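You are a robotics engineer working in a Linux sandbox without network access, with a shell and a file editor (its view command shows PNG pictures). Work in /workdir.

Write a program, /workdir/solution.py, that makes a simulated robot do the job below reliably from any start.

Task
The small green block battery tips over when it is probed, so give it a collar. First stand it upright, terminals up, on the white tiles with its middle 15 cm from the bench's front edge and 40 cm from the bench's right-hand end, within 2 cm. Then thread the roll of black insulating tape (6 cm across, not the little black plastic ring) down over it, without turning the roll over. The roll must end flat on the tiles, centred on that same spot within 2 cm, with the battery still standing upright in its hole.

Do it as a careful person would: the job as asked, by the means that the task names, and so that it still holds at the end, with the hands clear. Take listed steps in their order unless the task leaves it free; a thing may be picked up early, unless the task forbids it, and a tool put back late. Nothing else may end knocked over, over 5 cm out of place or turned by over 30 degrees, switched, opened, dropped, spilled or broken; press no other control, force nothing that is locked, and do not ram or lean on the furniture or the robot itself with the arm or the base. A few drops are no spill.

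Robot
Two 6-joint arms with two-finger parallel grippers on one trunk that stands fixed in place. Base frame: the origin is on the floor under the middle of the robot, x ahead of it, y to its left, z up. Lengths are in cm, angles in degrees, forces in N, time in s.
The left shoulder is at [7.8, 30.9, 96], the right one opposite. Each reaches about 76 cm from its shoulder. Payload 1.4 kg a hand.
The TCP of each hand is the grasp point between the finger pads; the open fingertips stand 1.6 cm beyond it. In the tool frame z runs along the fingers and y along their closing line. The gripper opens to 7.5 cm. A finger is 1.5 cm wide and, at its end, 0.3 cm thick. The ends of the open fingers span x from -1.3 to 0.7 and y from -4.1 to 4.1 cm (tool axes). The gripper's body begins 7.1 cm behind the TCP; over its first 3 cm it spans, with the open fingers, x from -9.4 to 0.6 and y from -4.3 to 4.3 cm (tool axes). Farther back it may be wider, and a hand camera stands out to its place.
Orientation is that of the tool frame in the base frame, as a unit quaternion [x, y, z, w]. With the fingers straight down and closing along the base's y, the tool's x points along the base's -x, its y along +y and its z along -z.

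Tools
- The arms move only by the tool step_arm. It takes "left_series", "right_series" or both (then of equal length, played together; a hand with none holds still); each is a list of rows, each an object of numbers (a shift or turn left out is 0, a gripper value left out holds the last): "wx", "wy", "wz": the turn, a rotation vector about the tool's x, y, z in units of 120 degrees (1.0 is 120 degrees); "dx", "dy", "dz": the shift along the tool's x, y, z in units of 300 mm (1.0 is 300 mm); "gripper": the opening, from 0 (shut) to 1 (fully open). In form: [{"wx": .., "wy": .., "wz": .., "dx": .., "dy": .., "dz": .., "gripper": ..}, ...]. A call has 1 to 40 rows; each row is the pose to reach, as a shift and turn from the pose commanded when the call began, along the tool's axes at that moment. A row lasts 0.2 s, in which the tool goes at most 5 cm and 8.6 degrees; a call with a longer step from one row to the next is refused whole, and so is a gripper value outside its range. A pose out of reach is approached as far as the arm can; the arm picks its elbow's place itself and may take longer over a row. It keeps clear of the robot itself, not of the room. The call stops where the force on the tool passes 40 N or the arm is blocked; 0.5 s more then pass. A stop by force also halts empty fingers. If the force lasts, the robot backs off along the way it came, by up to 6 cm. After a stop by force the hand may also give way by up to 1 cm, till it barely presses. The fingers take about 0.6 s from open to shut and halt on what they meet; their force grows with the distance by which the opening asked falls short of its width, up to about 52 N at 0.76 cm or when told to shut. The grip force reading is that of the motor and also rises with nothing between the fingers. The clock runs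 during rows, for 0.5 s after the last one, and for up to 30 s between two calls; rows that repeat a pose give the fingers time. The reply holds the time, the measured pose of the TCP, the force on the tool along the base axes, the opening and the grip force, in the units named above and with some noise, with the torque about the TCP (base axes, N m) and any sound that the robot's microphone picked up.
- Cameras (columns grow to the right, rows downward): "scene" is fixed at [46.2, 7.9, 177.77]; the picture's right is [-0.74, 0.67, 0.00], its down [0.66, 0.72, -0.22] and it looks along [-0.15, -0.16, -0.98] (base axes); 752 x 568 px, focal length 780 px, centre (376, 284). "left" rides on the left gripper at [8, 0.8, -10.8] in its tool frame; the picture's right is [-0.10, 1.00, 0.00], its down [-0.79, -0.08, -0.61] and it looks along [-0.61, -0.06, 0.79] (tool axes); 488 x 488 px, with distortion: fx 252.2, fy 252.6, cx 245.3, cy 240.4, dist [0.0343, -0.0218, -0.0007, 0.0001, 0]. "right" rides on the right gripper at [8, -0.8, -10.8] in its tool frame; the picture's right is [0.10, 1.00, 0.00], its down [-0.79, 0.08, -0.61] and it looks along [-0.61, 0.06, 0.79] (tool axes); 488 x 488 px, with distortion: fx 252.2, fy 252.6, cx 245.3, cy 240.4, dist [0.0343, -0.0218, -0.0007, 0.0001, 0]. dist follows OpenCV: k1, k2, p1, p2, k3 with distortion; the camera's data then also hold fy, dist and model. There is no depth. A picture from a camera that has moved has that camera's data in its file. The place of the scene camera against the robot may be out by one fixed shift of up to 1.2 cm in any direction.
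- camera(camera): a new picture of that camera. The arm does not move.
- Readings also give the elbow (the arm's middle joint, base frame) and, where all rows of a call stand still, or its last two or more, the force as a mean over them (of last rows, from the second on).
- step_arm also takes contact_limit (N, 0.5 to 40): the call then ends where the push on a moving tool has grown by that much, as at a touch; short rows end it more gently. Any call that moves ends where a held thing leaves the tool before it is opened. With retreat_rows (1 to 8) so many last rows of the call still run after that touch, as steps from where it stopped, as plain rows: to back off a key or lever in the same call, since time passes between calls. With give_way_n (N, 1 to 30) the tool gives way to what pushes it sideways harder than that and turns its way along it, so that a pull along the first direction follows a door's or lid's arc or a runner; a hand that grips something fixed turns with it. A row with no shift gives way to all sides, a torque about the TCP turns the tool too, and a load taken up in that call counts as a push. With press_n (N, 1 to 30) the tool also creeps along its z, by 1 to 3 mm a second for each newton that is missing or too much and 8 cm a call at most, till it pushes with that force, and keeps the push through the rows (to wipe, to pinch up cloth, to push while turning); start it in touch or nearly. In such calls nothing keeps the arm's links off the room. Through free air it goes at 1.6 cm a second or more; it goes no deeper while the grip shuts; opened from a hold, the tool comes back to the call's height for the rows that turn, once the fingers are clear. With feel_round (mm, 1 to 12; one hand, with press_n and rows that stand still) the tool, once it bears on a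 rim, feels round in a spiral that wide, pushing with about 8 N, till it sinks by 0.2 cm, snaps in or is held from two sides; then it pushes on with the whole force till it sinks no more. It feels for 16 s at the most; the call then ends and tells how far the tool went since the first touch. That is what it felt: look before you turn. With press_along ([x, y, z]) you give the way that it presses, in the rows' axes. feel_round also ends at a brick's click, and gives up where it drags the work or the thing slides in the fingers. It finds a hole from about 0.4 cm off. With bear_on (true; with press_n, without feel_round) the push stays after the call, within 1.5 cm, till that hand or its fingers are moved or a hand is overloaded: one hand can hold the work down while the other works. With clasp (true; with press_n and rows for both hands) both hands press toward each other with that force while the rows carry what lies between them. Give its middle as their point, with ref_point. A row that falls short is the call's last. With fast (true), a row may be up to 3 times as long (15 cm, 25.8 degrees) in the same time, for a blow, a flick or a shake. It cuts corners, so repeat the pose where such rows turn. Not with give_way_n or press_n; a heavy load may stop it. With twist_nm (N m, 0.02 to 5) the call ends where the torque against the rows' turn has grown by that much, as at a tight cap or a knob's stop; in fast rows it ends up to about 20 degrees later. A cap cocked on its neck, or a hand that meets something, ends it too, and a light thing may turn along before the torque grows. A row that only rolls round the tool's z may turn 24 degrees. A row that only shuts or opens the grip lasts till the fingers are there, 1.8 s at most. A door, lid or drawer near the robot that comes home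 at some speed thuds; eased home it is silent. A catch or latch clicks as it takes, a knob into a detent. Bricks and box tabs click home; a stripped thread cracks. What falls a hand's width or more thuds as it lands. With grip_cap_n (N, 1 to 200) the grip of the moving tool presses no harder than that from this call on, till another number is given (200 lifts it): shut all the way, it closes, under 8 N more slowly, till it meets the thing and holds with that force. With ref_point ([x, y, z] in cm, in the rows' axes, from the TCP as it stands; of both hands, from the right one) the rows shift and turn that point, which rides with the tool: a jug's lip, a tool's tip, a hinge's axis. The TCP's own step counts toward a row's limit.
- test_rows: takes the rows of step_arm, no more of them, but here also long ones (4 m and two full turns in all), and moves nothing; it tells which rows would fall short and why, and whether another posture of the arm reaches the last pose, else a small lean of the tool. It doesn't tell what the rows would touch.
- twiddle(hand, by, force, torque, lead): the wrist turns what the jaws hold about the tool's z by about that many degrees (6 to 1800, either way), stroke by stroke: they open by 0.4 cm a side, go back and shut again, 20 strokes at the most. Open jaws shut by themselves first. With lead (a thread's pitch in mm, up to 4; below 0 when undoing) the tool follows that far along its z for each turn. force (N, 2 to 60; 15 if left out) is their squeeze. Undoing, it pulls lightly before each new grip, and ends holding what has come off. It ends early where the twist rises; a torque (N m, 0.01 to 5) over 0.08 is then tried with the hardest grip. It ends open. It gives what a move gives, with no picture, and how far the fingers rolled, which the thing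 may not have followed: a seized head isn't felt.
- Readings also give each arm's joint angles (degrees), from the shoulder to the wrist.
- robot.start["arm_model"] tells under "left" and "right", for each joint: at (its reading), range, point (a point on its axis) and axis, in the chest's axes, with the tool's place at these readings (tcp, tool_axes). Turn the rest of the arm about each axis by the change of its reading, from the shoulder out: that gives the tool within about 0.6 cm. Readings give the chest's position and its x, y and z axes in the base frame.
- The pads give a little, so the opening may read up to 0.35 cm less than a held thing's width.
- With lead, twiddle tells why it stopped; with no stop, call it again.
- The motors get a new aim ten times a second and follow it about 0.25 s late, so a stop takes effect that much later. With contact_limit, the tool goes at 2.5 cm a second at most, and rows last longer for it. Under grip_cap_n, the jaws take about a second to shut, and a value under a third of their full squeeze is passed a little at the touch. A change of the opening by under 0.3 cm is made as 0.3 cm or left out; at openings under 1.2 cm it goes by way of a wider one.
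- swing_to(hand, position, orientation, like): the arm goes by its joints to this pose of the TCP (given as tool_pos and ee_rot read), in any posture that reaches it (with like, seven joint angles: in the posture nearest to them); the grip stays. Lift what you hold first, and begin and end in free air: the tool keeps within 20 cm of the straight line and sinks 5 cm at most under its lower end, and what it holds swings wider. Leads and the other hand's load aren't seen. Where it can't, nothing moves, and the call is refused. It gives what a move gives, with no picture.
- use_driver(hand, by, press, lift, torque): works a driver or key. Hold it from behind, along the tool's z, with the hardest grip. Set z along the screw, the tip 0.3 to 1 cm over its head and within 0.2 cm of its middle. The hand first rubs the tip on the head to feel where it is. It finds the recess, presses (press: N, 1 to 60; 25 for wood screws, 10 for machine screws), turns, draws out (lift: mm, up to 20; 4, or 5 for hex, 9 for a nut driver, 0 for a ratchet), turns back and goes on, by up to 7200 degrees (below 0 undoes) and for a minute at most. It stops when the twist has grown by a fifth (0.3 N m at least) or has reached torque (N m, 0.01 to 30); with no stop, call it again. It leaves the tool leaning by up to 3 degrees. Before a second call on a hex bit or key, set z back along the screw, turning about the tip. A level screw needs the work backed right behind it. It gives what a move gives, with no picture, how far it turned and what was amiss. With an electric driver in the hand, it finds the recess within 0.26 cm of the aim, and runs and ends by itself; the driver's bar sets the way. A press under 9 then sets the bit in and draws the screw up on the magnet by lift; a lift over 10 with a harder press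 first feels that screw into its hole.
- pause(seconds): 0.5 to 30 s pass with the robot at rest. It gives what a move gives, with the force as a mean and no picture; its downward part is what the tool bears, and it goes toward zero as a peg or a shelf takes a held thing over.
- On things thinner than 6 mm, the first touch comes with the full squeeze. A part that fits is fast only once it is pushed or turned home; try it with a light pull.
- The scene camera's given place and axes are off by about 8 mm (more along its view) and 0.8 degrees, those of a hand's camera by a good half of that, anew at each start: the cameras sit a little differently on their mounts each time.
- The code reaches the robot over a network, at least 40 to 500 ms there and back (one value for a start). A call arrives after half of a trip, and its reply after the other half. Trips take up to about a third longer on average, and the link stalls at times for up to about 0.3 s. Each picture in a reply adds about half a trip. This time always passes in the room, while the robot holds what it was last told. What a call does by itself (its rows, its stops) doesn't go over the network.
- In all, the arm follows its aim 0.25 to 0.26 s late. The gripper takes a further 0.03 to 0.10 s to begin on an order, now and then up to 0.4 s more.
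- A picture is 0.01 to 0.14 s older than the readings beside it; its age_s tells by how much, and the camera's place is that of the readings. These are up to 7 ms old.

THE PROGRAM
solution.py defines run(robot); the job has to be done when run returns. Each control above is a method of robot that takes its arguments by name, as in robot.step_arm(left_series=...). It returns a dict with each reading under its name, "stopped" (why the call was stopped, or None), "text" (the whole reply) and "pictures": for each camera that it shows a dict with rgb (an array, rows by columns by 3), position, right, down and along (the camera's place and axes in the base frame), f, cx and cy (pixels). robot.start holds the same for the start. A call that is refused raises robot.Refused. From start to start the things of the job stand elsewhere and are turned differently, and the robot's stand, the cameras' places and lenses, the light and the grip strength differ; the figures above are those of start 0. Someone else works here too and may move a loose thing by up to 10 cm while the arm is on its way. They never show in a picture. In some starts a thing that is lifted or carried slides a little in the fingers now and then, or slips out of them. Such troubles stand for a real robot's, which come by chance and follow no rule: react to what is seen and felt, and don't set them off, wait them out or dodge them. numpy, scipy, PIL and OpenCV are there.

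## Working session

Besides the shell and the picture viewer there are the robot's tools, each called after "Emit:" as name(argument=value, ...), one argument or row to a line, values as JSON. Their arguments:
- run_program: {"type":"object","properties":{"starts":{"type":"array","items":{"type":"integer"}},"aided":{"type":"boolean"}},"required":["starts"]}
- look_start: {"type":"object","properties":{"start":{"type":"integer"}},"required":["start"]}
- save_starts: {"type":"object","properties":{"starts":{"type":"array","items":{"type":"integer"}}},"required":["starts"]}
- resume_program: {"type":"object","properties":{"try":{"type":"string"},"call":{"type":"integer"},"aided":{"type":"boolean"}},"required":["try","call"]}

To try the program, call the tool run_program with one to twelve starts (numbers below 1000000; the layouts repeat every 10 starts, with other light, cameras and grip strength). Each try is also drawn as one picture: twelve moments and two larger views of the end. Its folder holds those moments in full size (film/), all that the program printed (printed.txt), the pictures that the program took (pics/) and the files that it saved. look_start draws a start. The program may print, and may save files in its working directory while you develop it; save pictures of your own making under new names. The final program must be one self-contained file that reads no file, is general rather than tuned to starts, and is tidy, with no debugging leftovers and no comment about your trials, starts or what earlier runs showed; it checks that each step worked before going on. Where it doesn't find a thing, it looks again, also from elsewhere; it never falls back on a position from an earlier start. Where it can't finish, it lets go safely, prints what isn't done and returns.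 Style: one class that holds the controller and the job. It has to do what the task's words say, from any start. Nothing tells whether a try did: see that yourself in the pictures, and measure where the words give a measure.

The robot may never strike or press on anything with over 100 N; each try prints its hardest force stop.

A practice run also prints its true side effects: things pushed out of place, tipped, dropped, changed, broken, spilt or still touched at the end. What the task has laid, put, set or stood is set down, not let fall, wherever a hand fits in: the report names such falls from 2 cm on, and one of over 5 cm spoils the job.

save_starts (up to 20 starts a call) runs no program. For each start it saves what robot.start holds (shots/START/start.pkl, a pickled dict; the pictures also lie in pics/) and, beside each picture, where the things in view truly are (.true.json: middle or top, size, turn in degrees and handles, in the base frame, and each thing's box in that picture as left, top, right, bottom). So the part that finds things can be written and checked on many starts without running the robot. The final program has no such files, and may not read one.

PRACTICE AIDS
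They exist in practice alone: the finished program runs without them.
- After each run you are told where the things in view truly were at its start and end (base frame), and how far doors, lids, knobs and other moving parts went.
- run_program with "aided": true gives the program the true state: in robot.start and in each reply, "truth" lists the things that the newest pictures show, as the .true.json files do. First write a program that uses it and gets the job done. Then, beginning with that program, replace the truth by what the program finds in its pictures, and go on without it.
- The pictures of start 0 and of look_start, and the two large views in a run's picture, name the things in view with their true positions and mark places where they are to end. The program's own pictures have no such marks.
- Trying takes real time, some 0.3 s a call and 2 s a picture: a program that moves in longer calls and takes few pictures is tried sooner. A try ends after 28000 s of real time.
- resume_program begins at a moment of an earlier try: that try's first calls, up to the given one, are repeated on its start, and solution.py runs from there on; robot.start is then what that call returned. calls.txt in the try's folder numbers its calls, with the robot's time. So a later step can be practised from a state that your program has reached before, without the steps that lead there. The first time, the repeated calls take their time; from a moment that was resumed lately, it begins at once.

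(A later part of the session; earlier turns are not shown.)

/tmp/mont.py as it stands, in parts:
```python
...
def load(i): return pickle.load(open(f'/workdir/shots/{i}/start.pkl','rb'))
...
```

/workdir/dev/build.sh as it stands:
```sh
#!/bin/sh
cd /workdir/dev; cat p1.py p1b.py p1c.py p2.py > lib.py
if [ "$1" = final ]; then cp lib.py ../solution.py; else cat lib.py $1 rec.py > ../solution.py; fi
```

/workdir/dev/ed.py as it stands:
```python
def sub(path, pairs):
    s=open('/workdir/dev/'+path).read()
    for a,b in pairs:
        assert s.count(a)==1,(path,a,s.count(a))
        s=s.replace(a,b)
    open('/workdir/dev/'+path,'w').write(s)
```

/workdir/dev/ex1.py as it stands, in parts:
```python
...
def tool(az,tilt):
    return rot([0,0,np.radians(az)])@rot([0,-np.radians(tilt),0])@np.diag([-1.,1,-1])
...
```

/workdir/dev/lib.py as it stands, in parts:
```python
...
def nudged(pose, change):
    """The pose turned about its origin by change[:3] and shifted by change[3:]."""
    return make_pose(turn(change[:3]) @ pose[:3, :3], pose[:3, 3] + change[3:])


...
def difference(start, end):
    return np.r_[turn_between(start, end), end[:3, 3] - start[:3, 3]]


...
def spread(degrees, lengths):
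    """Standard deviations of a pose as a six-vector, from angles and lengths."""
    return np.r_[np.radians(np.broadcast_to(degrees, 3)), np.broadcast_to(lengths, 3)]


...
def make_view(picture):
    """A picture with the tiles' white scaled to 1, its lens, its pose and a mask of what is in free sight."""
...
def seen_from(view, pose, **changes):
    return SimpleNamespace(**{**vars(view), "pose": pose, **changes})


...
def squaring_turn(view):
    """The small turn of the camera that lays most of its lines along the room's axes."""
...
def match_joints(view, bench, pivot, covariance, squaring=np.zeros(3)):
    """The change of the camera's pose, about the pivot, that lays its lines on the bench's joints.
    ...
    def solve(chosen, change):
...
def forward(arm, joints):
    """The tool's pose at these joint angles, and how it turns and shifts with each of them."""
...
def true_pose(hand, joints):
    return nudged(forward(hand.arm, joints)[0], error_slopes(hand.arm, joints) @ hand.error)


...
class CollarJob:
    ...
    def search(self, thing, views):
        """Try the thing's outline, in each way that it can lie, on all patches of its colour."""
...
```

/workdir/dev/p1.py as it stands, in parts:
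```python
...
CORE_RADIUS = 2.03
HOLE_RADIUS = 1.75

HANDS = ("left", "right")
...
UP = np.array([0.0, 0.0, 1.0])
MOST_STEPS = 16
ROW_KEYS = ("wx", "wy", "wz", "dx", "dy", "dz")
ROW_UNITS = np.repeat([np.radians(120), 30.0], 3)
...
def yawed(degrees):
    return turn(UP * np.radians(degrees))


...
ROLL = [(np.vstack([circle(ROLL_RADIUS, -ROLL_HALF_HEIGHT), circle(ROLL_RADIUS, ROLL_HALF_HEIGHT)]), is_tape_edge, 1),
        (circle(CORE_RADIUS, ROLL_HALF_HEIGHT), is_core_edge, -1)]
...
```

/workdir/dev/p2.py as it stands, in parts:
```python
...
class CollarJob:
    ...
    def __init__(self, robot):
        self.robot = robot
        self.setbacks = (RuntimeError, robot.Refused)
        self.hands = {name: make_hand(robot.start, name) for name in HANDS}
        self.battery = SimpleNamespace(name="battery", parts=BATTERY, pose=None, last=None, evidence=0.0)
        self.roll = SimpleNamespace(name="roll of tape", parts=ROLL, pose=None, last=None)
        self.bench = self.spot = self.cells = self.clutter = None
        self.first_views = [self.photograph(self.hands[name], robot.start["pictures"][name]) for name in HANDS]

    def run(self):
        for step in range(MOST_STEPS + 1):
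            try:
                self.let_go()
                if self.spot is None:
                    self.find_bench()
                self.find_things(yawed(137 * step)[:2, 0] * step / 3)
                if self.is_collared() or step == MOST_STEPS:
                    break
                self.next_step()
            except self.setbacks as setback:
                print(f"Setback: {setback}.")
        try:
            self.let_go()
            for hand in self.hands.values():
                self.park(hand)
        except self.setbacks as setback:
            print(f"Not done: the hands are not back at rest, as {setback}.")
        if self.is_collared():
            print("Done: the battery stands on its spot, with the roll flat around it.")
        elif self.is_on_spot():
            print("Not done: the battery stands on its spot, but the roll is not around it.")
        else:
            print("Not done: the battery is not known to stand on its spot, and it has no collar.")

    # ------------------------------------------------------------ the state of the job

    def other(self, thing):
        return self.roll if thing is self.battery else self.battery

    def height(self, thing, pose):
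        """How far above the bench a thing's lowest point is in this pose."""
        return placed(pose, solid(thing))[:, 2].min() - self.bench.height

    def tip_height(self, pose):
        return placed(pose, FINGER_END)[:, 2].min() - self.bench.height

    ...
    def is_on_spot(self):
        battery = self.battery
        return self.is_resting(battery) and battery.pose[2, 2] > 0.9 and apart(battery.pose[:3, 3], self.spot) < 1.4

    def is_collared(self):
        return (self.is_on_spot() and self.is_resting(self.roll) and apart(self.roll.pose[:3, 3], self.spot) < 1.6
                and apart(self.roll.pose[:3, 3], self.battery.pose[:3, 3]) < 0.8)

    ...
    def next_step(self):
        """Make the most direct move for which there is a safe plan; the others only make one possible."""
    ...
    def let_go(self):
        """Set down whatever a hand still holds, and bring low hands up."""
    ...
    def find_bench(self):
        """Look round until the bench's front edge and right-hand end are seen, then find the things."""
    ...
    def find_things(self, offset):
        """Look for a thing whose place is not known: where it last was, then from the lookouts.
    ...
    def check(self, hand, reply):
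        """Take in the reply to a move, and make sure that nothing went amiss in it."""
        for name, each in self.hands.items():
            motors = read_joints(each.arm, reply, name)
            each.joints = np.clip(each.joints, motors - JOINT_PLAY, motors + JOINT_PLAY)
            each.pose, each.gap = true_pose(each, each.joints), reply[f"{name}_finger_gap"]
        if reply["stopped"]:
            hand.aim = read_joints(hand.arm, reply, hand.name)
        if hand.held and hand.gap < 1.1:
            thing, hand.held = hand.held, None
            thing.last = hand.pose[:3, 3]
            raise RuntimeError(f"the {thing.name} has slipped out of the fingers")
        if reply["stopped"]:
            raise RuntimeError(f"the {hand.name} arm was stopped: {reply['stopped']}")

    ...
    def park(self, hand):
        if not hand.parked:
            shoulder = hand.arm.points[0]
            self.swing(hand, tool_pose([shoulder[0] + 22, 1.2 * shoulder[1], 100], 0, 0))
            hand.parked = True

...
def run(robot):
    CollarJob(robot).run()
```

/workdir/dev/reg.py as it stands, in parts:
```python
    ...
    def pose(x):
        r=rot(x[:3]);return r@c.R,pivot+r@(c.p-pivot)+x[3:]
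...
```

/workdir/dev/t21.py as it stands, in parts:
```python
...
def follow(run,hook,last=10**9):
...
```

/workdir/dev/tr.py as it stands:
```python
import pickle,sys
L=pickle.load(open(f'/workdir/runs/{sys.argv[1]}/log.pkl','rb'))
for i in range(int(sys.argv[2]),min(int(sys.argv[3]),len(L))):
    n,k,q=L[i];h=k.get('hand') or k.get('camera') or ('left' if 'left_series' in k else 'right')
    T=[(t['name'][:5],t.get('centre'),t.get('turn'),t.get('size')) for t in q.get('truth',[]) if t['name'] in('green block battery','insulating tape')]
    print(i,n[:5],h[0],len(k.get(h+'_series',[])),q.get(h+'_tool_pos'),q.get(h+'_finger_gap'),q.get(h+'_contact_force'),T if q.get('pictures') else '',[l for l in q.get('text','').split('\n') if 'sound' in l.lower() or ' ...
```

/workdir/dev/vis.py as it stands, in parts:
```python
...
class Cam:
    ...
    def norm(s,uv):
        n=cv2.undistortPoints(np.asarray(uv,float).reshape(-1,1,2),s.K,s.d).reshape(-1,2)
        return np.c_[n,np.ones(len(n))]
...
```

```bash
cd /workdir/dev; cp p2.py bak/p2_011.py; python3 - <<'EOF'
from ed import sub
s=open('p2.py').read()
i,k=s.index('    def run(self):'),s.index('    # ------------------------------------------------------------ the state of the job')
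s=s[:i]+'''    def run(self):
        repeats = []
        for step in range(MOST_STEPS + 1):
            try:
                self.let_go()
                if self.spot is None:
                    self.find_bench()
                self.find_things(yawed(137 * step)[:2, 0] * step / 3)
                if self.is_collared() or step == MOST_STEPS or len(repeats) == MOST_REPEATS:
                    break
                self.next_step()
                repeats = []
            except self.setbacks as setback:
                print(f"Setback: {setback}.")
                repeats = [each for each in repeats if each == str(setback)] + [str(setback)]
                if len(repeats) > MOST_REPEATS:
                    break
        try:
            self.let_go()
            for hand in self.hands.values():
                self.park(hand)
        except self.setbacks as setback:
            print(f"Not done: the hands are not back at rest, as {setback}.")
        self.report()

    def report(self):
        if self.is_collared():
            print("Done: the battery stands on its spot, with the roll flat around it.")
        elif self.is_on_spot():
            print("Not done: the battery stands on its spot, but the roll is not known to lie around it.")
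        else:
            print("Not done: the battery is not known to stand on its spot, and it has no collar.")
        if self.roll.fall > 2.5:
            print("Not sure: the roll fell on the way, and may have turned over.")

'''+s[k:]
open('p2.py','w').write(s)
sub('p2.py',[
("pose=None, last=None, evidence=0.0)","pose=None, last=None, fall=0.0, evidence=0.0)"),
("parts=ROLL, pose=None, last=None)","parts=ROLL, pose=None, last=None, fall=0.0)"),
("""            thing.last = hand.pose[:3, 3]
""","""            thing.last, thing.fall = hand.pose[:3, 3], max(thing.fall, self.height(thing, hand.pose @ hand.load))
"""),
])
sub('p1.py',[("MOST_STEPS = 16\n","MOST_STEPS = 20\nMOST_REPEATS = 5    # of one and the same setback in a row\n"),("HOLE_RADIUS = 1.75\n","")])
EOF
./build.sh dbg.py; grep -n HOLE_RADIUS *.py | head
```

```text
(no output)
```

Emit:
run_program(
  starts=[217,420,421,422,423,424,425,426,427,428,429,430],
  aided=true,
)

```text
start 217: the program ran to its end; ended at 157 s after 80 calls; force stops 0; side effects: none; picture: runs/012_start217/film.png
truly, at the start (base frame, cm): green block battery middle [56.0, 4.5, 82.0], turned 17.0 degrees; insulating tape middle [54.6, -11.6, 80.5], turned 153.0 degrees; black plastic ring middle [51.6, 16.0, 80.0], turned -90.0 degrees; black test probe middle [63.3, 10.1, 80.2], turned 91.0 degrees; red test probe middle [66.9, 8.6, 80.2], turned 87.0 degrees; black test lead middle [63.8, -20.8, 79.9]; blue test lead middle [66.5, -21.3, 79.9]
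truly, at the end (base frame, cm): green block battery middle [49.9, 1.1, 82.0], turned 31.0 degrees; insulating tape middle [49.9, 1.2, 80.5], turned 135.0 degrees; black plastic ring middle [51.6, 16.0, 80.0], turned -90.0 degrees; black test lead middle [63.8, -20.8, 79.9]
truly, parts that move: multimeter range dial turns from -120 (shut) to 80 (open) degrees: 0 at the start, 0 to 0 on the way, 0 at the end; multimeter zero knob turns from -90 (shut) to 90 (open) degrees: -60 at the start, -60 to -60 on the way, -60 at the end; desoldering pump plunger slides from 0 (shut) to 85 (open) mm: -0 at the start, -0 to -0 on the way, -0 at the end; red long-nose pliers handle turns from 0 (shut) to 18 (open) degrees: 18 at the start, 18 to 18 on the way, 18 at the end
Setback: the battery is no longer as it was.
Setback: the battery is no longer as it was.
Done: the battery stands on its spot, with the roll flat around it.

start 420: the program ran to its end; ended at 165 s after 76 calls; force stops 0; side effects: none; picture: runs/012_start420/film.png
truly, at the start (base frame, cm): green block battery middle [45.4, 1.9, 82.0], turned 59.0 degrees; insulating tape middle [43.2, -19.6, 80.5], turned -95.0 degrees; black plastic ring middle [56.6, 7.4, 80.0], turned -90.0 degrees
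truly, at the end (base frame, cm): green block battery middle [54.9, 1.1, 82.0], turned 60.0 degrees; tiled bench top [83.8, 35.5, 79.6], turned -90.0 degrees; insulating tape middle [55.1, 1.0, 80.5], turned -90.0 degrees
truly, parts that move: multimeter range dial turns from -120 (shut) to 80 (open) degrees: 0 at the start, 0 to 0 on the way, 0 at the end; multimeter zero knob turns from -90 (shut) to 90 (open) degrees: -60 at the start, -60 to -60 on the way, -60 at the end
Setback: the roll of tape is no longer as it was.
Done: the battery stands on its spot, with the roll flat around it.

start 421: the program ran to its end; ended at 127 s after 65 calls; force stops 0; side effects: none; picture: runs/012_start421/film.png
truly, at the start (base frame, cm): green block battery middle [43.3, 22.8, 82.0], turned -79.0 degrees; tiled bench top [78.8, 30.5, 79.6], turned -90.0 degrees; insulating tape middle [56.6, 4.9, 80.5], turned 99.0 degrees; black plastic ring middle [51.6, 29.6, 80.0], turned -90.0 degrees; black test probe middle [63.3, 5.1, 80.2], turned 91.0 degrees
truly, at the end (base frame, cm): green block battery middle [49.9, -4.1, 82.0], turned -90.0 degrees; tiled bench top [78.8, 30.5, 79.6], turned -90.0 degrees; insulating tape middle [50.0, -4.1, 80.5], turned 100.0 degrees; black plastic ring middle [51.6, 29.6, 80.0], turned -90.0 degrees; black test lead middle [63.8, -25.8, 79.9]; blue test lead middle [66.5, -26.3, 79.9]
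truly, parts that move: multimeter range dial turns from -120 (shut) to 80 (open) degrees: 0 at the start, 0 to 0 on the way, 0 at the end
Done: the battery stands on its spot, with the roll flat around it.

start 422: the program ran to its end; ended at 129 s after 63 calls; force stops 0; side effects: none; picture: runs/012_start422/film.png
truly, at the start (base frame, cm): green block battery middle [40.5, 6.6, 82.0], turned -177.0 degrees; tiled bench top [73.8, 25.5, 79.6], turned -90.0 degrees; insulating tape middle [34.3, -8.2, 80.5], turned -59.0 degrees; black plastic ring middle [40.4, 12.0, 80.0], turned -90.0 degrees; black test lead middle [58.8, -30.8, 79.9]; soldering iron cord middle [62.3, 45.3, 80.5]; black test probe middle [58.3, 0.1, 80.2], turned 91.0 degrees; blue test lead middle [61.5, -31.3, 79.9]; red test probe middle [61.9, -1.4, 80.2], turned 87.0 degrees; blue rag middle [67.9, 43.0, 81.0], its own corners [[71.0, 49.2, 79.7], [79.5, 37.4, 81.7], [69.2, 40.5, 83.4], [57.6, 53.6, 80.0]], 27% lying open
truly, at the end (base frame, cm): green block battery middle [45.0, -9.0, 82.0], turned 180.0 degrees; tiled bench top [73.8, 25.5, 79.6], turned -90.0 degrees; insulating tape middle [45.0, -9.1, 80.5], turned -58.0 degrees; black plastic ring middle [40.4, 12.0, 80.0], turned -90.0 degrees; black test lead middle [58.8, -30.8, 79.9]; blue test lead middle [61.5, -31.3, 79.9]; soldering iron cord middle [62.3, 45.3, 80.5]; blue rag middle [67.9, 43.0, 81.0], its own corners [[71.0, 49.2, 79.7], [79.5, 37.4, 81.7], [69.2, 40.5, 83.4], [57.6, 53.6, 80.0]], 27% lying open
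truly, parts that move: multimeter range dial turns from -120 (shut) to 80 (open) degrees: 0 at the start, 0 to 0 on the way, 0 at the end; multimeter zero knob turns from -90 (shut) to 90 (open) degrees: -60 at the start, -60 to -60 on the way, -60 at the end
Done: the battery stands on its spot, with the roll flat around it.

start 423: the program ran to its end; ended at 160 s after 77 calls; force stops 0; side effects: none; picture: runs/012_start423/film.png
truly, at the start (base frame, cm): green block battery middle [42.6, 25.2, 82.0], turned -49.0 degrees; tiled bench top [83.8, 35.5, 79.6], turned -90.0 degrees; insulating tape middle [53.0, -13.5, 80.5], turned 96.0 degrees; black plastic ring middle [49.8, 22.0, 80.0], turned -90.0 degrees
truly, at the end (base frame, cm): green block battery middle [54.8, 1.0, 82.0], turned -45.0 degrees; tiled bench top [83.8, 35.5, 79.6], turned -90.0 degrees; insulating tape middle [54.8, 1.0, 80.5], turned 93.0 degrees; black plastic ring middle [49.8, 22.0, 80.0], turned -90.0 degrees
truly, parts that move: multimeter range dial turns from -120 (shut) to 80 (open) degrees: 0 at the start, 0 to 0 on the way, 0 at the end; multimeter zero knob turns from -90 (shut) to 90 (open) degrees: -60 at the start, -60 to -60 on the way, -60 at the end; desoldering pump plunger slides from 0 (shut) to 85 (open) mm: -0 at the start, -0 to -0 on the way, -0 at the end
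Setback: the roll of tape is no longer as it was.
Done: the battery stands on its spot, with the roll flat around it.

start 424: the program ran to its end; ended at 158 s after 79 calls; force stops 0; side effects: none; picture: runs/012_start424/film.png
truly, at the start (base frame, cm): green block battery middle [51.9, 15.5, 82.0], turned -53.0 degrees; tiled bench top [83.8, 25.5, 79.6], turned -90.0 degrees; insulating tape middle [46.6, -4.1, 80.5], turned -75.0 degrees; black plastic ring middle [56.6, 22.6, 80.0], turned -90.0 degrees
truly, at the end (base frame, cm): green block battery middle [54.8, -9.3, 82.0], turned -60.0 degrees; tiled bench top [83.8, 25.5, 79.6], turned -90.0 degrees; insulating tape middle [54.7, -9.3, 80.5], turned -75.0 degrees; black plastic ring middle [56.6, 22.6, 80.0], turned -90.0 degrees
truly, parts that move: multimeter range dial turns from -120 (shut) to 80 (open) degrees: 0 at the start, 0 to 0 on the way, 0 at the end
Done: the battery stands on its spot, with the roll flat around it.

start 425: the program ran to its end; ended at 130 s after 66 calls; force stops 0; side effects: none; picture: runs/012_start425/film.png
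truly, at the start (base frame, cm): green block battery middle [51.4, 10.5, 82.0], turned -84.0 degrees; tiled bench top [78.8, 25.5, 79.6], turned -90.0 degrees; insulating tape middle [45.2, 6.8, 80.5], turned 72.0 degrees; black plastic ring middle [51.6, 30.3, 80.0], turned -90.0 degrees; black test probe middle [63.3, 0.1, 80.2], turned 91.0 degrees
truly, at the end (base frame, cm): green block battery middle [49.7, -9.3, 82.0], turned -105.0 degrees; tiled bench top [78.8, 25.5, 79.6], turned -90.0 degrees; insulating tape middle [49.6, -9.4, 80.5], turned 75.0 degrees; black plastic ring middle [51.6, 30.3, 80.0], turned -90.0 degrees; black test lead middle [63.8, -30.8, 79.9]; blue test lead middle [66.5, -31.3, 79.9]
truly, parts that move: multimeter range dial turns from -120 (shut) to 80 (open) degrees: 0 at the start, 0 to 0 on the way, 0 at the end; multimeter zero knob turns from -90 (shut) to 90 (open) degrees: -60 at the start, -60 to -60 on the way, -60 at the end
Done: the battery stands on its spot, with the roll flat around it.

start 426: the program ran to its end; ended at 115 s after 63 calls; force stops 0; side effects: none; picture: runs/012_start426/film.png
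truly, at the start (base frame, cm): green block battery middle [45.4, 27.3, 82.0], turned -86.0 degrees; insulating tape middle [41.7, 9.0, 80.5], turned 104.0 degrees; black plastic ring middle [51.6, 31.7, 80.0], turned -90.0 degrees; black test probe middle [63.3, 5.1, 80.2], turned 91.0 degrees
truly, at the end (base frame, cm): green block battery middle [49.9, -4.2, 82.0], turned -105.0 degrees; tiled bench top [78.8, 30.5, 79.6], turned -90.0 degrees; insulating tape middle [50.0, -4.2, 80.5], turned 104.0 degrees; black plastic ring middle [51.6, 31.7, 80.0], turned -90.0 degrees; black test lead middle [63.8, -25.8, 79.9]; blue test lead middle [66.5, -26.3, 79.9]
truly, parts that move: multimeter range dial turns from -120 (shut) to 80 (open) degrees: 0 at the start, 0 to 0 on the way, 0 at the end; multimeter zero knob turns from -90 (shut) to 90 (open) degrees: -60 at the start, -60 to -60 on the way, -60 at the end
Done: the battery stands on its spot, with the roll flat around it.

start 427: the program ran to its end; ended at 136 s after 77 calls; force stops 0; side effects: none; picture: runs/012_start427/film.png
truly, at the start (base frame, cm): green block battery middle [56.0, 4.5, 82.0], turned 17.0 degrees; tiled bench top [78.8, 35.5, 79.6], turned -90.0 degrees; insulating tape middle [54.6, -11.6, 80.5], turned 153.0 degrees; black test lead middle [63.8, -20.8, 79.9]; black plastic ring middle [51.6, 16.0, 80.0], turned -90.0 degrees; blue test lead middle [66.5, -21.3, 79.9]; black test probe middle [63.3, 10.1, 80.2], turned 91.0 degrees; soldering iron cord middle [67.3, 55.3, 80.5]
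truly, at the end (base frame, cm): green block battery middle [49.7, 0.7, 82.0], turned 0.0 degrees; tiled bench top [78.8, 35.5, 79.6], turned -90.0 degrees; insulating tape middle [49.7, 0.8, 80.5], turned 153.0 degrees; black plastic ring middle [51.6, 16.0, 80.0], turned -90.0 degrees; black test lead middle [63.8, -20.8, 79.9]
truly, parts that move: multimeter range dial turns from -120 (shut) to 80 (open) degrees: 0 at the start, 0 to 0 on the way, 0 at the end; multimeter zero knob turns from -90 (shut) to 90 (open) degrees: -60 at the start, -60 to -60 on the way, -60 at the end; desoldering pump plunger slides from 0 (shut) to 85 (open) mm: -0 at the start, -0 to -0 on the way, -0 at the end; red long-nose pliers handle turns from 0 (shut) to 18 (open) degrees: 18 at the start, 18 to 18 on the way, 18 at the end
Setback: the battery is no longer as it was.
Done: the battery stands on its spot, with the roll flat around it.

start 428: the program ran to its end; ended at 104 s after 57 calls; force stops 0; side effects: none; picture: runs/012_start428/film.png
truly, at the start (base frame, cm): green block battery middle [32.9, 2.8, 82.0], turned -7.0 degrees; insulating tape middle [39.6, -11.1, 80.5], turned 120.0 degrees; black plastic ring middle [51.4, 17.0, 80.0], turned -90.0 degrees; black test lead middle [58.8, -25.8, 79.9]; black test probe middle [58.3, 5.1, 80.2], turned 91.0 degrees; blue test lead middle [61.5, -26.3, 79.9]; red test probe middle [61.9, 3.6, 80.2], turned 87.0 degrees
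truly, at the end (base frame, cm): green block battery middle [44.7, -4.0, 82.0], turned -15.0 degrees; tiled bench top [73.8, 30.5, 79.6], turned -90.0 degrees; insulating tape middle [44.7, -3.9, 80.5], turned 119.0 degrees; black test lead middle [58.8, -25.8, 79.9]; blue test lead middle [61.5, -26.3, 79.9]; soldering iron cord middle [62.3, 50.3, 80.5]
truly, parts that move: multimeter range dial turns from -120 (shut) to 80 (open) degrees: 0 at the start, 0 to 0 on the way, 0 at the end; multimeter zero knob turns from -90 (shut) to 90 (open) degrees: -60 at the start, -60 to -60 on the way, -60 at the end
Done: the battery stands on its spot, with the roll flat around it.

start 429: the program ran to its end; ended at 154 s after 80 calls; force stops 0; side effects: none; picture: runs/012_start429/film.png
truly, at the start (base frame, cm): green block battery middle [45.2, 32.5, 82.0], turned 127.0 degrees; tiled bench top [78.8, 35.5, 79.6], turned -90.0 degrees; insulating tape middle [44.2, 9.0, 80.5], turned 102.0 degrees; black plastic ring middle [51.6, 36.5, 80.0], turned -90.0 degrees; black test probe middle [63.3, 10.1, 80.2], turned 91.0 degrees
truly, at the end (base frame, cm): green block battery middle [49.7, 1.1, 82.0], turned 135.0 degrees; tiled bench top [78.8, 35.5, 79.6], turned -90.0 degrees; insulating tape middle [49.7, 1.1, 80.5], turned 105.0 degrees; black plastic ring middle [51.6, 36.5, 80.0], turned -90.0 degrees; black test lead middle [63.8, -20.8, 79.9]
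truly, parts that move: multimeter range dial turns from -120 (shut) to 80 (open) degrees: 0 at the start, 0 to 0 on the way, 0 at the end; multimeter zero knob turns from -90 (shut) to 90 (open) degrees: -60 at the start, -60 to -60 on the way, -60 at the end
Setback: the roll of tape is no longer as it was.
Done: the battery stands on its spot, with the roll flat around it.

start 430: the program ran to its end; ended at 197 s after 84 calls; force stops 0; side effects: none; picture: runs/012_start430/film.png
truly, at the start (base frame, cm): green block battery middle [45.4, 1.9, 82.0], turned 59.0 degrees; tiled bench top [83.8, 35.5, 79.6], turned -90.0 degrees; insulating tape middle [43.2, -19.6, 80.5], turned -95.0 degrees; black plastic ring middle [56.6, 7.4, 80.0], turned -90.0 degrees; black test probe middle [68.3, 10.1, 80.2], turned 91.0 degrees; black test lead middle [68.8, -20.8, 79.9]
truly, at the end (base frame, cm): green block battery middle [54.8, 0.9, 82.0], turned 59.0 degrees; tiled bench top [83.8, 35.5, 79.6], turned -90.0 degrees; insulating tape middle [54.7, 0.7, 80.5], turned -98.0 degrees
truly, parts that move: multimeter range dial turns from -120 (shut) to 80 (open) degrees: 0 at the start, 0 to 0 on the way, 0 at the end; multimeter zero knob turns from -90 (shut) to 90 (open) degrees: -60 at the start, -60 to -60 on the way, -60 at the end
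Setback: the roll of tape is no longer as it was.
Done: the battery stands on its spot, with the roll flat around it.
```

```bash
cd /workdir/dev; cat > audit.py <<'EOF'
import re,sys,glob,pickle
import numpy as np
np.set_printoptions(precision=1,suppress=True)
for d in sorted(sum([glob.glob(f'/workdir/runs/{p}_start*') for p in sys.argv[1:]],[])):
    T=open(d+'/trace.txt').read().splitlines();L=pickle.load(open(d+'/log.pkl','rb'))
    spot=np.array(re.search(r'\[(.*?)\] find_bench \[(.*?)\]',[t for t in T if 'find_bench' in t][-1])[2].split(),float)
    last={};out=[];err={'B':[],'R':[]};inh={};nmin=9
    for l in T:
        if ' look ' not in l: continue
        i=int(l[1:l.index(']')])-1;tr={t['name'][0]:t for t in L[i][2].get('truth',[]) if t['name'] in('green block battery','insulating tape')}
        for key,n in (('B','g'),('R','i')):
            m=re.search(' '+key+r' (held )?(None|\[(.*?)\] t([\d.]+)( in\[(.*?)\])?)',l);held=bool(m[1])
            if held:
                v=np.array(m[6].split(),float)
                if key in inh and np.linalg.norm(v-inh[key])>0.3: out.append(f"{i}:{key} slid {np.linalg.norm(v-inh[key]):.1f}@{float(m[3].split()[2]):.1f}")
                elif key not in inh and v[2]>1.7: out.append(f"{i}:{key} slid at lift {v[2]-1:.1f}")
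                inh[key]=v
            else: inh.pop(key,None)
            if n in tr:
                c=np.array(tr[n]['centre'])
                if key in last and not held and not last[key][1] and np.linalg.norm(c-last[key][0])>0.25: out.append(f"{i}:{key} moved {np.linalg.norm(c-last[key][0]):.1f}")
                last[key]=(c,held)
                if m[3]: err[key].append((i,np.array(m[3].split(),float)+spot-c,held))
                else: out.append(f"{i}:{key} lost")
    off=np.median([e for k in err for i,e,h in err[k]],axis=0)
    big=[f"{i}:{k}{'h' if h else ''}{e-off}" for k in err for i,e,h in err[k] if np.linalg.norm(e-off)>0.45]
    print(d[-3:],len(L),off,out,big)
EOF
python3 audit.py 012
```

```text
217 81 [-0.1 -0.6  0.1] ['12:B lost', '12:R lost', '16:B lost', '16:R lost', '20:B lost', '20:R lost', '69:R slid 0.6@4.3'] []
420 77 [ 0.   0.3 -0.2] ['33:R moved 5.0'] []
421 66 [-0.2  0.3  0.1] [] []
422 64 [ 0.1 -0.1 -0.2] ['40:R slid 0.4@6.4'] []
423 78 [ 0.1  0.  -0.2] ['33:R moved 7.3'] []
424 80 [ 0.1  0.1 -0.1] [] []
425 67 [ 0.3 -0.2 -0.4] ['19:B slid 2.3@2.4', '43:R slid 0.4@6.3'] []
426 64 [ 0.1 -0.5 -0.2] [] []
427 78 [ 0.2 -0.1 -0.4] ['9:B lost'] []
428 58 [-0.1 -0.3  0.1] [] []
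429 81 [ 0.   0.  -0.2] ['34:R moved 8.9'] []
430 85 [-0.1  0.2  0.1] ['36:R moved 5.2'] []
```

```bash
cd /workdir/dev; head -14 ../runs/012_start217/trace.txt | cut -c1-170; head -7 ../runs/012_start427/trace.txt | cut -c1-170; cat t25.py; python3 tr.py 012_start217 7 24 | cut -c1-110
```

```text
[7] find_bench [49.7   0.3  79.75] {'height': np.float64(79.75), 'joints': array([15. ,  9.7]), 'corner': array([ 34.7, -39.7])}
[10] look l n4 d3.01/4.1 B [6.24 3.58 2.26] t0 y17 R [  4.83 -12.51   0.95] t0 y-0
[12] settle miss [-0.1  -0.04  0.23] 0.2
[13] look l n1 d0.06/0.5 B None R None
[13] pick left battery h-75 l28 gap 5.29
[17] look l n1 d0.02/0.1 B None R None
[19] look l n4 d1.16/3.2 B [6.23 3.61 2.27] t0 y17 R [  4.84 -12.52   0.95] t0 y-0
[21] look l n0 d0.00/0.0 B None R None
[21] pick left battery h-73 l36 gap 7.29
[23] look l n4 d1.52/1.0 B [6.23 3.6  2.27] t0 y17 R [  4.82 -12.52   0.95] t0 y0
[25] look l n4 d1.67/2.4 B [6.23 3.58 2.26] t0 y18 R [  4.8  -12.55   0.95] t0 y-0
[30] settle miss [-0.03 -0.    0.04] 0.3
[31] look l n4 d1.76/2.6 B [6.23 3.58 2.26] t0 y17 R [  4.81 -12.54   0.95] t0 y-0
[32] settle miss [ 0.08 -0.08  0.14] 0.4
[7] find_bench [50.    0.8  79.25] {'height': np.float64(79.25), 'joints': array([15.3, 10.2]), 'corner': array([ 35. , -39.2])}
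[10] look l n1 d0.59/1.4 B None R [  4.82 -12.51   0.96] t0 y0
[10] pick left battery h14 l28 gap 7.51
[12] look l n5 d0.35/1.3 B [6.23 3.6  2.27] t0 y18 R [  4.83 -12.53   0.95] t0 y-0
[14] look l n1 d0.17/0.4 B [6.23 3.6  2.27] t0 y18 R [  4.83 -12.53   0.95] t0 y-0
[16] settle miss [-0.05 -0.03 -0.22] 0.4
[17] look l n2 d0.22/1.1 B [6.23 3.52 2.28] t0 y17 R [  4.83 -12.53   0.95] t0 y-0
from t21 import *
import lib
run=sys.argv[1];want=[int(a) for a in sys.argv[2:]];ims=[]
def hook(j,i,h,v):
    if i+1 in want:
        im=np.clip(v.image*215,0,255).astype(np.uint8).copy()
        for ax in (0,1):
            for k in range(-3,4):
                P=np.full((400,3),j.bench.height);P[:,ax]=j.bench.joints[ax]+k*TILE;P[:,1-ax]=np.linspace(j.bench.corner[1-ax],j.bench.corner[1-ax]+(34 if ax else 100),400)
                if P[0,ax]<j.bench.corner[ax] or (ax==0 and P[0,0]>j.bench.corner[0]+34): continue
                ok=(P-v.pose[:3,3])@v.pose[:3,2]>2
                for q in project(v,P[ok])[::4]:
                    if abs(q).max()<1000: cv2.circle(im,(int(round(q[0])),int(round(q[1]))),1,(0,160,255),-1)
        for l,ax,e in level_lines(v,j.bench.height):
            q=project(v,e).round().astype(int);cv2.line(im,tuple(q[0].tolist()),tuple(q[1].tolist()),(255,0,0),1)
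        S=error_slopes(h.arm,h.joints);sd=np.sqrt((S@h.covariance@S.T).diagonal())
        print(i+1,v.joint_count,'err',np.degrees((S@h.error)[:3]),(S@h.error)[3:],'sd',np.degrees(sd[:3]),sd[3:])
        cv2.putText(im,f'{i+1} n{v.joint_count}',(5,25),0,.8,(255,0,255),2);ims.append(im)
follow(run,hook,max(want)+1);save('m_a.png',montage(ims,3))
7 swing r 0 [28.29, -35.14, 99.73] 7.51 [5.9, 0.2, 3.8]  []
8 swing l 0 [55.85, 3.68, 92.53] 7.51 [-16.2, 6.6, -4.2]  []
9 camer l 0 None None None [('green', [56.0, 4.5, 82.0], None, [2.6, 1.8, 4.8]), ('insul', [54.6, -11.6, 80.5]
10 step_ l 2 [55.35, 3.81, 91.49] 5.29 [-8.0, 2.5, -2.3]  []
11 step_ l 9 [57.04, 3.31, 91.09] 5.29 [0.5, -1.1, -0.3]  []
12 camer l 0 None None None [('green', [56.0, 4.5, 82.0], None, [2.6, 1.8, 4.8]), ('insul', [54.6, -11.6, 80.5
13 step_ l 4 [57.07, 3.35, 90.88] 7.29 [-1.0, 1.1, -1.8]  []
14 step_ l 11 [56.91, 3.36, 94.52] 7.29 [-11.3, 5.0, -3.9]  []
15 step_ l 2 [57.04, 3.32, 94.77] 7.29 [-8.6, 4.7, -2.7]  []
16 camer l 0 None None None [('green', [56.0, 4.5, 82.0], None, [2.6, 1.8, 4.8]), ('insul', [54.6, -11.6, 80.5
17 swing l 0 [52.6, 5.98, 104.1] 7.29 [2.4, -1.1, 1.3]  []
18 camer l 0 None None None [('green', [56.0, 4.5, 82.0], None, [2.6, 1.8, 4.8]), ('insul', [54.6, -11.6, 80.5
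19 swing l 0 [56.98, 3.24, 92.78] 7.29 [12.7, -5.3, 2.3]  []
20 camer l 0 None None None [('green', [56.0, 4.5, 82.0], None, [2.6, 1.8, 4.8]), ('insul', [54.6, -11.6, 80.5
21 swing l 0 [50.87, 5.53, 98.53] 7.29 [9.4, -4.1, 3.2]  []
22 camer l 0 None None None [('green', [56.0, 4.5, 82.0], None, [2.6, 1.8, 4.8]), ('insul', [54.6, -11.6, 80.5
23 swing l 0 [56.36, 3.41, 92.71] 7.29 [-14.3, 5.3, -3.1]  []
```

```bash
cd /workdir/dev; python3 t25.py 012_start217 10 13 17 19 21 25; python3 - <<'EOF'
import pickle
L=pickle.load(open('/workdir/runs/012_start217/log.pkl','rb'))
for i in (8,10,11,13,14,15,17,19,21,23,25,26,27,28,29): 
    if 'left_joint angles' in L[i][2]: print(i,L[i][0],L[i][2]['left_joint angles'],L[i][2]['left_wrist_torque'])
EOF
```

```text
10 4 err [3.66 9.67 1.15] [-1.37  0.81 -3.63] sd [0.06 0.1  0.05] [0.04 0.01 0.02]
13 1 err [3.17 9.7  0.8 ] [-1.37  0.76 -3.77] sd [0.13 0.17 0.14] [0.07 0.09 0.06]
17 1 err [3.2  9.68 0.86] [-1.29  0.74 -3.78] sd [0.21 0.23 0.19] [0.1  0.15 0.1 ]
19 4 err [2.83 7.47 1.28] [-0.79  1.12 -2.61] sd [0.14 0.21 0.1 ] [0.14 0.05 0.08]
21 0 err [4.34 7.14 1.07] [-1.07  1.13 -2.81] sd [0.61 0.6  0.46] [0.27 0.23 0.23]
25 4 err [3.64 9.03 1.57] [-1.16  1.14 -2.89] sd [0.06 0.1  0.05] [0.04 0.01 0.02]
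8 swing_to [24.6, 54.6, 0.0, 39.6, 59.8, 68.0, -47.7] [0.0, -0.08, 0.08]
10 step_arm [24.6, 55.5, 0.0, 39.8, 60.7, 67.7, -48.1] [0.01, 0.01, 0.06]
11 step_arm [24.9, 54.0, 0.0, 44.8, 52.2, 69.7, -46.8] [-0.03, -0.02, -0.01]
13 step_arm [24.8, 54.0, 0.0, 45.5, 51.6, 69.6, -46.6] [-0.03, -0.02, 0.01]
14 step_arm [24.8, 57.0, 0.0, 31.2, 63.0, 69.6, -46.6] [-0.03, -0.07, -0.02]
15 step_arm [24.8, 57.0, 0.0, 30.8, 63.0, 69.6, -46.6] [-0.07, -0.08, -0.04]
17 swing_to [28.6, 47.4, 0.0, 25.8, 74.2, 93.4, -2.4] [-0.25, -0.48, -0.07]
19 swing_to [22.6, 50.3, 0.0, 50.0, 47.4, 62.0, -44.0] [0.09, 0.06, 0.08]
21 swing_to [28.9, 42.0, 0.0, 47.3, 63.6, 90.5, -1.0] [0.01, 0.05, -0.06]
23 swing_to [24.7, 54.4, 0.0, 40.2, 57.5, 68.8, -45.3] [0.04, -0.07, 0.06]
25 step_arm [24.7, 54.8, 0.0, 39.0, 58.8, 68.8, -45.7] [0.0, -0.09, 0.02]
26 step_arm [25.0, 54.6, 0.0, 47.5, 49.7, 69.6, -46.0] [0.0, 0.0, -0.02]
27 step_arm [25.1, 53.9, 0.0, 45.7, 51.0, 69.3, -45.8] [0.0, -0.05, -0.01]
28 step_arm [25.1, 54.4, 0.0, 47.9, 49.1, 69.3, -45.8] [0.05, 0.04, -0.01]
29 step_arm [25.1, 54.2, 0.0, 46.8, 50.1, 69.7, -45.5] [-0.05, -0.04, -0.03]
```

View /workdir/dev/m_a.png

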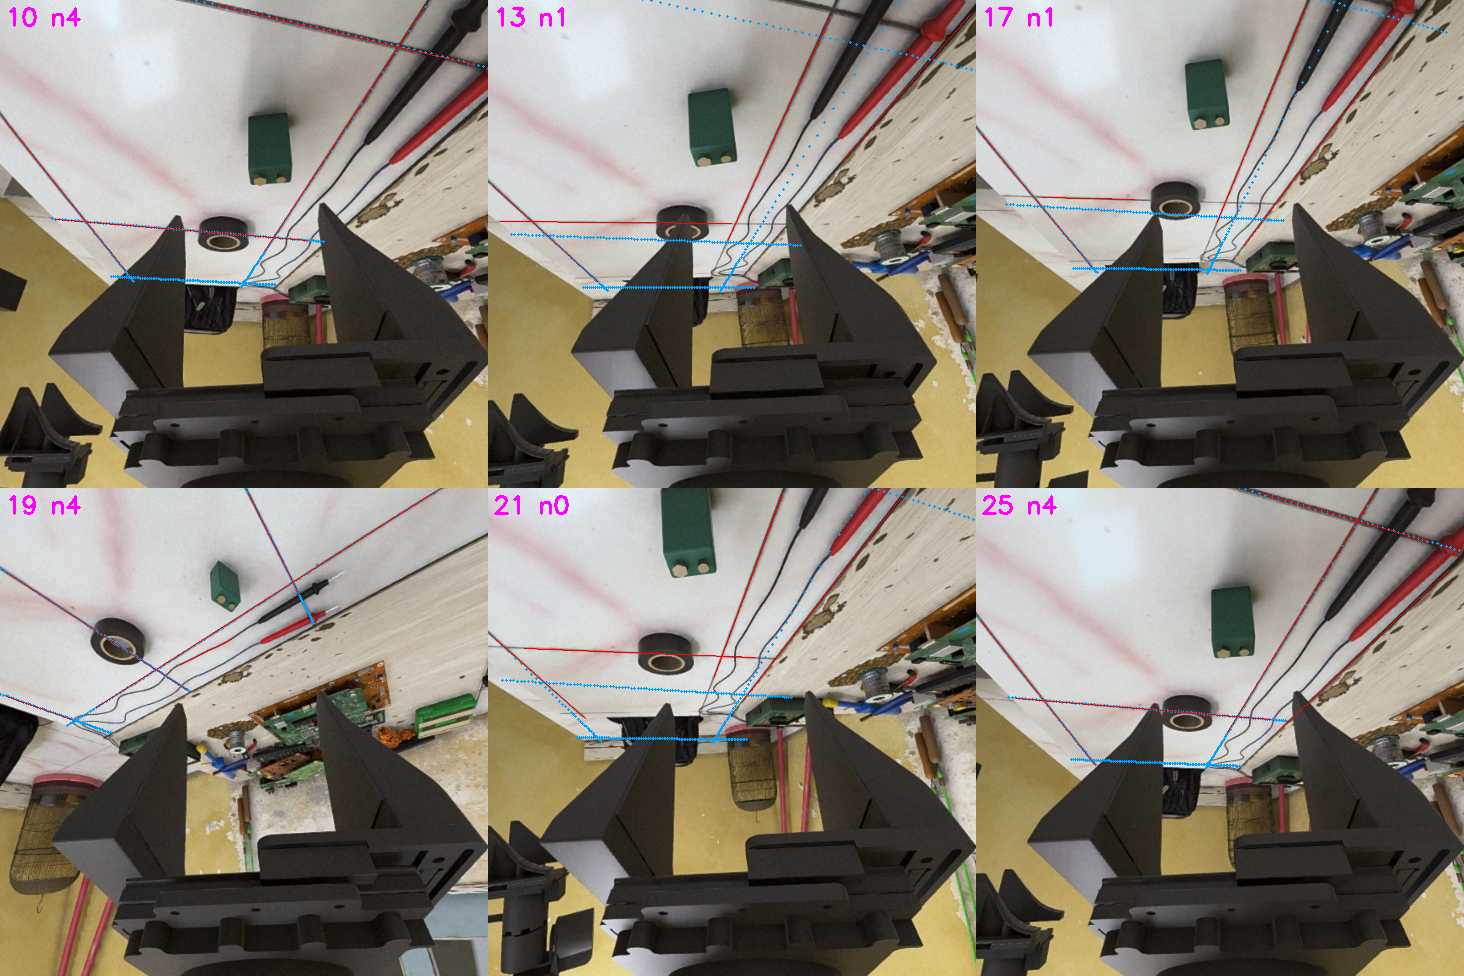

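```bash
cd /workdir/dev; cat > t38.py <<'EOF'
from t21 import *
run=sys.argv[1]
L=pickle.load(open(f'/workdir/runs/{run}/log.pkl','rb'))
def hook(j,i,h,v):
    pic=L[i][2]['pictures'][h.name];st=make_view(pic).pose;tool=forward(h.arm,h.joints)[0]
    d=difference(tool@h.stated_mount,st)
    w=seen_from(v,true_pose(h,h.joints)@h.mount)
    ch,cov,n=match_joints(w,j.bench,h.pose[:3,3],np.diag(spread(5,2.5)**2),squaring_turn(w))
    e=difference(tool,nudged(h.pose,ch))
    S=forward(h.arm,h.joints)[1];q=np.linalg.solve(S,e)
    print(i+1,h.name[0],v.joint_count,n,'stated',np.degrees(d[:3]),d[3:],'age',pic.get('age_s'),'true-read',np.degrees(e[:3]),e[3:],'as joints',np.degrees(q),'q',np.degrees(h.joints).round(0))
np.set_printoptions(precision=1,suppress=True,linewidth=250)
follow(run,hook,int(sys.argv[2]))
EOF
python3 t38.py 012_start217 45; python3 t38.py 012_start427 24;  python3 t38.py 009_start217 24
```

```text
10 l 4 4 stated [-0.4 -0.3 -0.3] [ 0.2 -0.3  0.1] age 0.028 true-read [3.7 9.7 1.1] [-1.4  0.8 -3.6] as joints [ -0.3  10.1 -13.5  13.3  -0.2   1.1] q [ 24.  55.  40.  60.  68. -48.]
13 l 1 3 stated [-0.   0.  -0.1] [ 0.  -0.2  0. ] age 0.021 true-read [2.4 6.6 1.4] [-0.4  0.8 -1.5] as joints [ -0.7   8.1 -14.1  12.6  -0.2   1. ] q [ 25.  54.  45.  52.  70. -47.]
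17 l 1 3 stated [ 0.   0.1 -0. ] [ 0.  -0.1  0. ] age 0.047 true-read [2.4 6.6 1.5] [-1.   1.1 -1.8] as joints [ -0.7   7.4 -12.4  11.7  -0.1   1.1] q [ 25.  57.  31.  63.  70. -47.]
19 l 4 4 stated [ 0.6  1.2 -0.1] [-0.1 -0.  -0.4] age 0.041 true-read [2.9 7.4 1.3] [-0.8  1.1 -2.6] as joints [ -0.9  10.2 -15.9  13.6  -0.7   0.9] q [28. 47. 26. 74. 93. -2.]
21 l 0 3 stated [-0.1 -0.3  0.2] [0.2 0.  0.1] age 0.035 true-read [0.9 3.6 1.4] [0.9 0.3 0.4] as joints [ -0.7   7.3 -15.5  11.3  -0.    1. ] q [ 23.  50.  50.  47.  62. -44.]
23 l 4 4 stated [-0.   0.  -0.1] [-0.  -0.1 -0. ] age 0.043 true-read [2.5 6.7 1.2] [-0.1  0.6 -1.3] as joints [ -0.9   9.1 -14.7  12.6  -0.8   0.8] q [29. 42. 47. 64. 91. -1.]
25 l 4 4 stated [0.7 1.3 0.2] [-0.2  0.2 -0.6] age 0.051 true-read [3.6 9.  1.6] [-1.2  1.1 -2.9] as joints [ -0.6   9.4 -14.   13.9   0.    1.2] q [ 25.  54.  40.  57.  69. -45.]
31 l 4 4 stated [-0.   0.1 -0.1] [-0.  -0.2  0. ] age 0.045 true-read [2.5 6.7 1.5] [-0.3  0.8 -1.5] as joints [ -0.7   8.2 -14.3  12.8  -0.1   1.1] q [ 25.  54.  47.  50.  70. -46.]
33 l 4 4 stated [ 0.   0.1 -0.1] [-0.  -0.2  0. ] age 0.021 true-read [2.6 6.5 1.5] [-0.2  0.8 -1.2] as joints [ -0.7   7.  -12.6  12.3  -0.1   0.9] q [ 25.  56.  56.  42.  69. -46.]
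37 l 4 4 stated [-0.  0.  0.] [ 0.  -0.1  0. ] age 0.024 true-read [2.5 6.6 1.5] [-0.2  0.8 -1.3] as joints [ -0.7   7.3 -12.7  12.1  -0.1   1. ] q [ 25.  55.  55.  44.  69. -46.]
39 l 4 4 stated [-0.   0.  -0.2] [-0.  -0.1  0. ] age 0.041 true-read [3.3 6.4 1.4] [ 0.2  1.  -1.4] as joints [-1.2  5.7 -9.2 10.5 -0.5  0.5] q [ 33.  42.  78.  29.  77. -26.]
40 l 4 4 stated [-0.   0.  -0.2] [-0.  -0.1  0. ] age 0.035 true-read [3.3 6.4 1.4] [ 0.2  1.  -1.4] as joints [-1.2  5.7 -9.2 10.5 -0.5  0.5] q [ 33.  42.  78.  29.  77. -26.]
42 l 4 4 stated [-0.   0.  -0.1] [ 0.  -0.1  0. ] age 0.045 true-read [3.3 6.3 1.4] [ 0.3  1.  -1.4] as joints [-1.3  5.6 -9.  10.4 -0.5  0.5] q [ 33.  42.  81.  25.  78. -25.]
10 l 1 2 stated [ 0.2  0.3 -0.2] [-0.1 -0.  -0.1] age 0.141 true-read [2.9 7.2 0.4] [-0.6  1.5 -2.9] as joints [-1.4  6.8 -8.3  9.  -1.7 -0.4] q [ 32.  54.  44.  56. 111.  39.]
12 l 5 5 stated [ 0.1  0.4 -0.1] [ 0.1  0.1 -0.1] age 0.136 true-read [1.3 5.4 1.1] [ 0.3  1.2 -1.4] as joints [-2.   6.3 -8.8  7.9 -1.8 -0.1] q [30. 38. 47. 68. 93.  2.]
14 l 1 2 stated [-0.1 -0.2 -0.2] [ 0.1 -0.1  0.1] age 0.127 true-read [2.6 6.7 1. ] [-0.1  1.7 -2.3] as joints [ -1.8   8.3 -12.7  11.4  -1.5  -0.1] q [ 32.  56.  41.  58. 112.  43.]
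17 l 2 2 stated [-0.  -0.  -0.2] [ 0.  -0.1  0. ] age 0.137 true-read [2.  5.6 1. ] [ 0.3  1.6 -1.8] as joints [ -2.    6.7 -10.2   9.2  -1.6  -0.3] q [ 33.  55.  50.  50. 113.  45.]
20 l 2 2 stated [ 0.  -0.1  0.1] [0.1 0.1 0.1] age 0.134 true-read [2.  5.4 1. ] [ 0.3  1.5 -1.7] as joints [-1.8  6.1 -9.4  8.9 -1.4 -0.2] q [ 32.  56.  55.  43. 111.  44.]
10 l 4 4 stated [-0.2 -0.5 -0.1] [ 0.  -0.2  0.1] age 0.025 true-read [3.7 9.3 1.3] [-1.4  0.9 -3.4] as joints [ -0.3   9.4 -12.7  12.9   0.    1.2] q [ 24.  55.  40.  60.  68. -48.]
13 l 4 4 stated [ 0.   0.  -0.1] [ 0.  -0.2  0. ] age 0.045 true-read [2.4 6.6 1.4] [-0.4  0.7 -1.5] as joints [ -0.6   8.1 -14.   12.6  -0.1   1. ] q [ 25.  54.  45.  51.  69. -46.]
15 l 4 4 stated [ 0.   0.  -0.1] [-0.  -0.2  0. ] age 0.021 true-read [2.5 6.5 1.5] [-0.2  0.8 -1.1] as joints [ -0.7   7.  -12.7  12.3  -0.    0.9] q [ 25.  56.  55.  42.  70. -46.]
19 l 4 4 stated [-0.   0.1 -0.1] [-0.  -0.2  0. ] age 0.047 true-read [2.5 6.6 1.5] [-0.2  0.8 -1.3] as joints [ -0.7   7.4 -12.9  12.3  -0.1   1. ] q [ 25.  55.  55.  45.  69. -46.]
21 l 4 4 stated [-0.   0.  -0.1] [ 0.  -0.2  0. ] age 0.044 true-read [3.3 6.3 1.4] [ 0.2  1.  -1.4] as joints [-1.2  5.7 -9.2 10.4 -0.5  0.6] q [ 33.  42.  79.  28.  78. -26.]
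23 l 4 4 stated [-0.   0.  -0.1] [ 0.  -0.1 -0. ] age 0.036 true-read [3.4 6.3 1.4] [ 0.2  1.  -1.4] as joints [-1.2  5.7 -9.1 10.5 -0.4  0.5] q [ 33.  42.  80.  26.  78. -26.]
```

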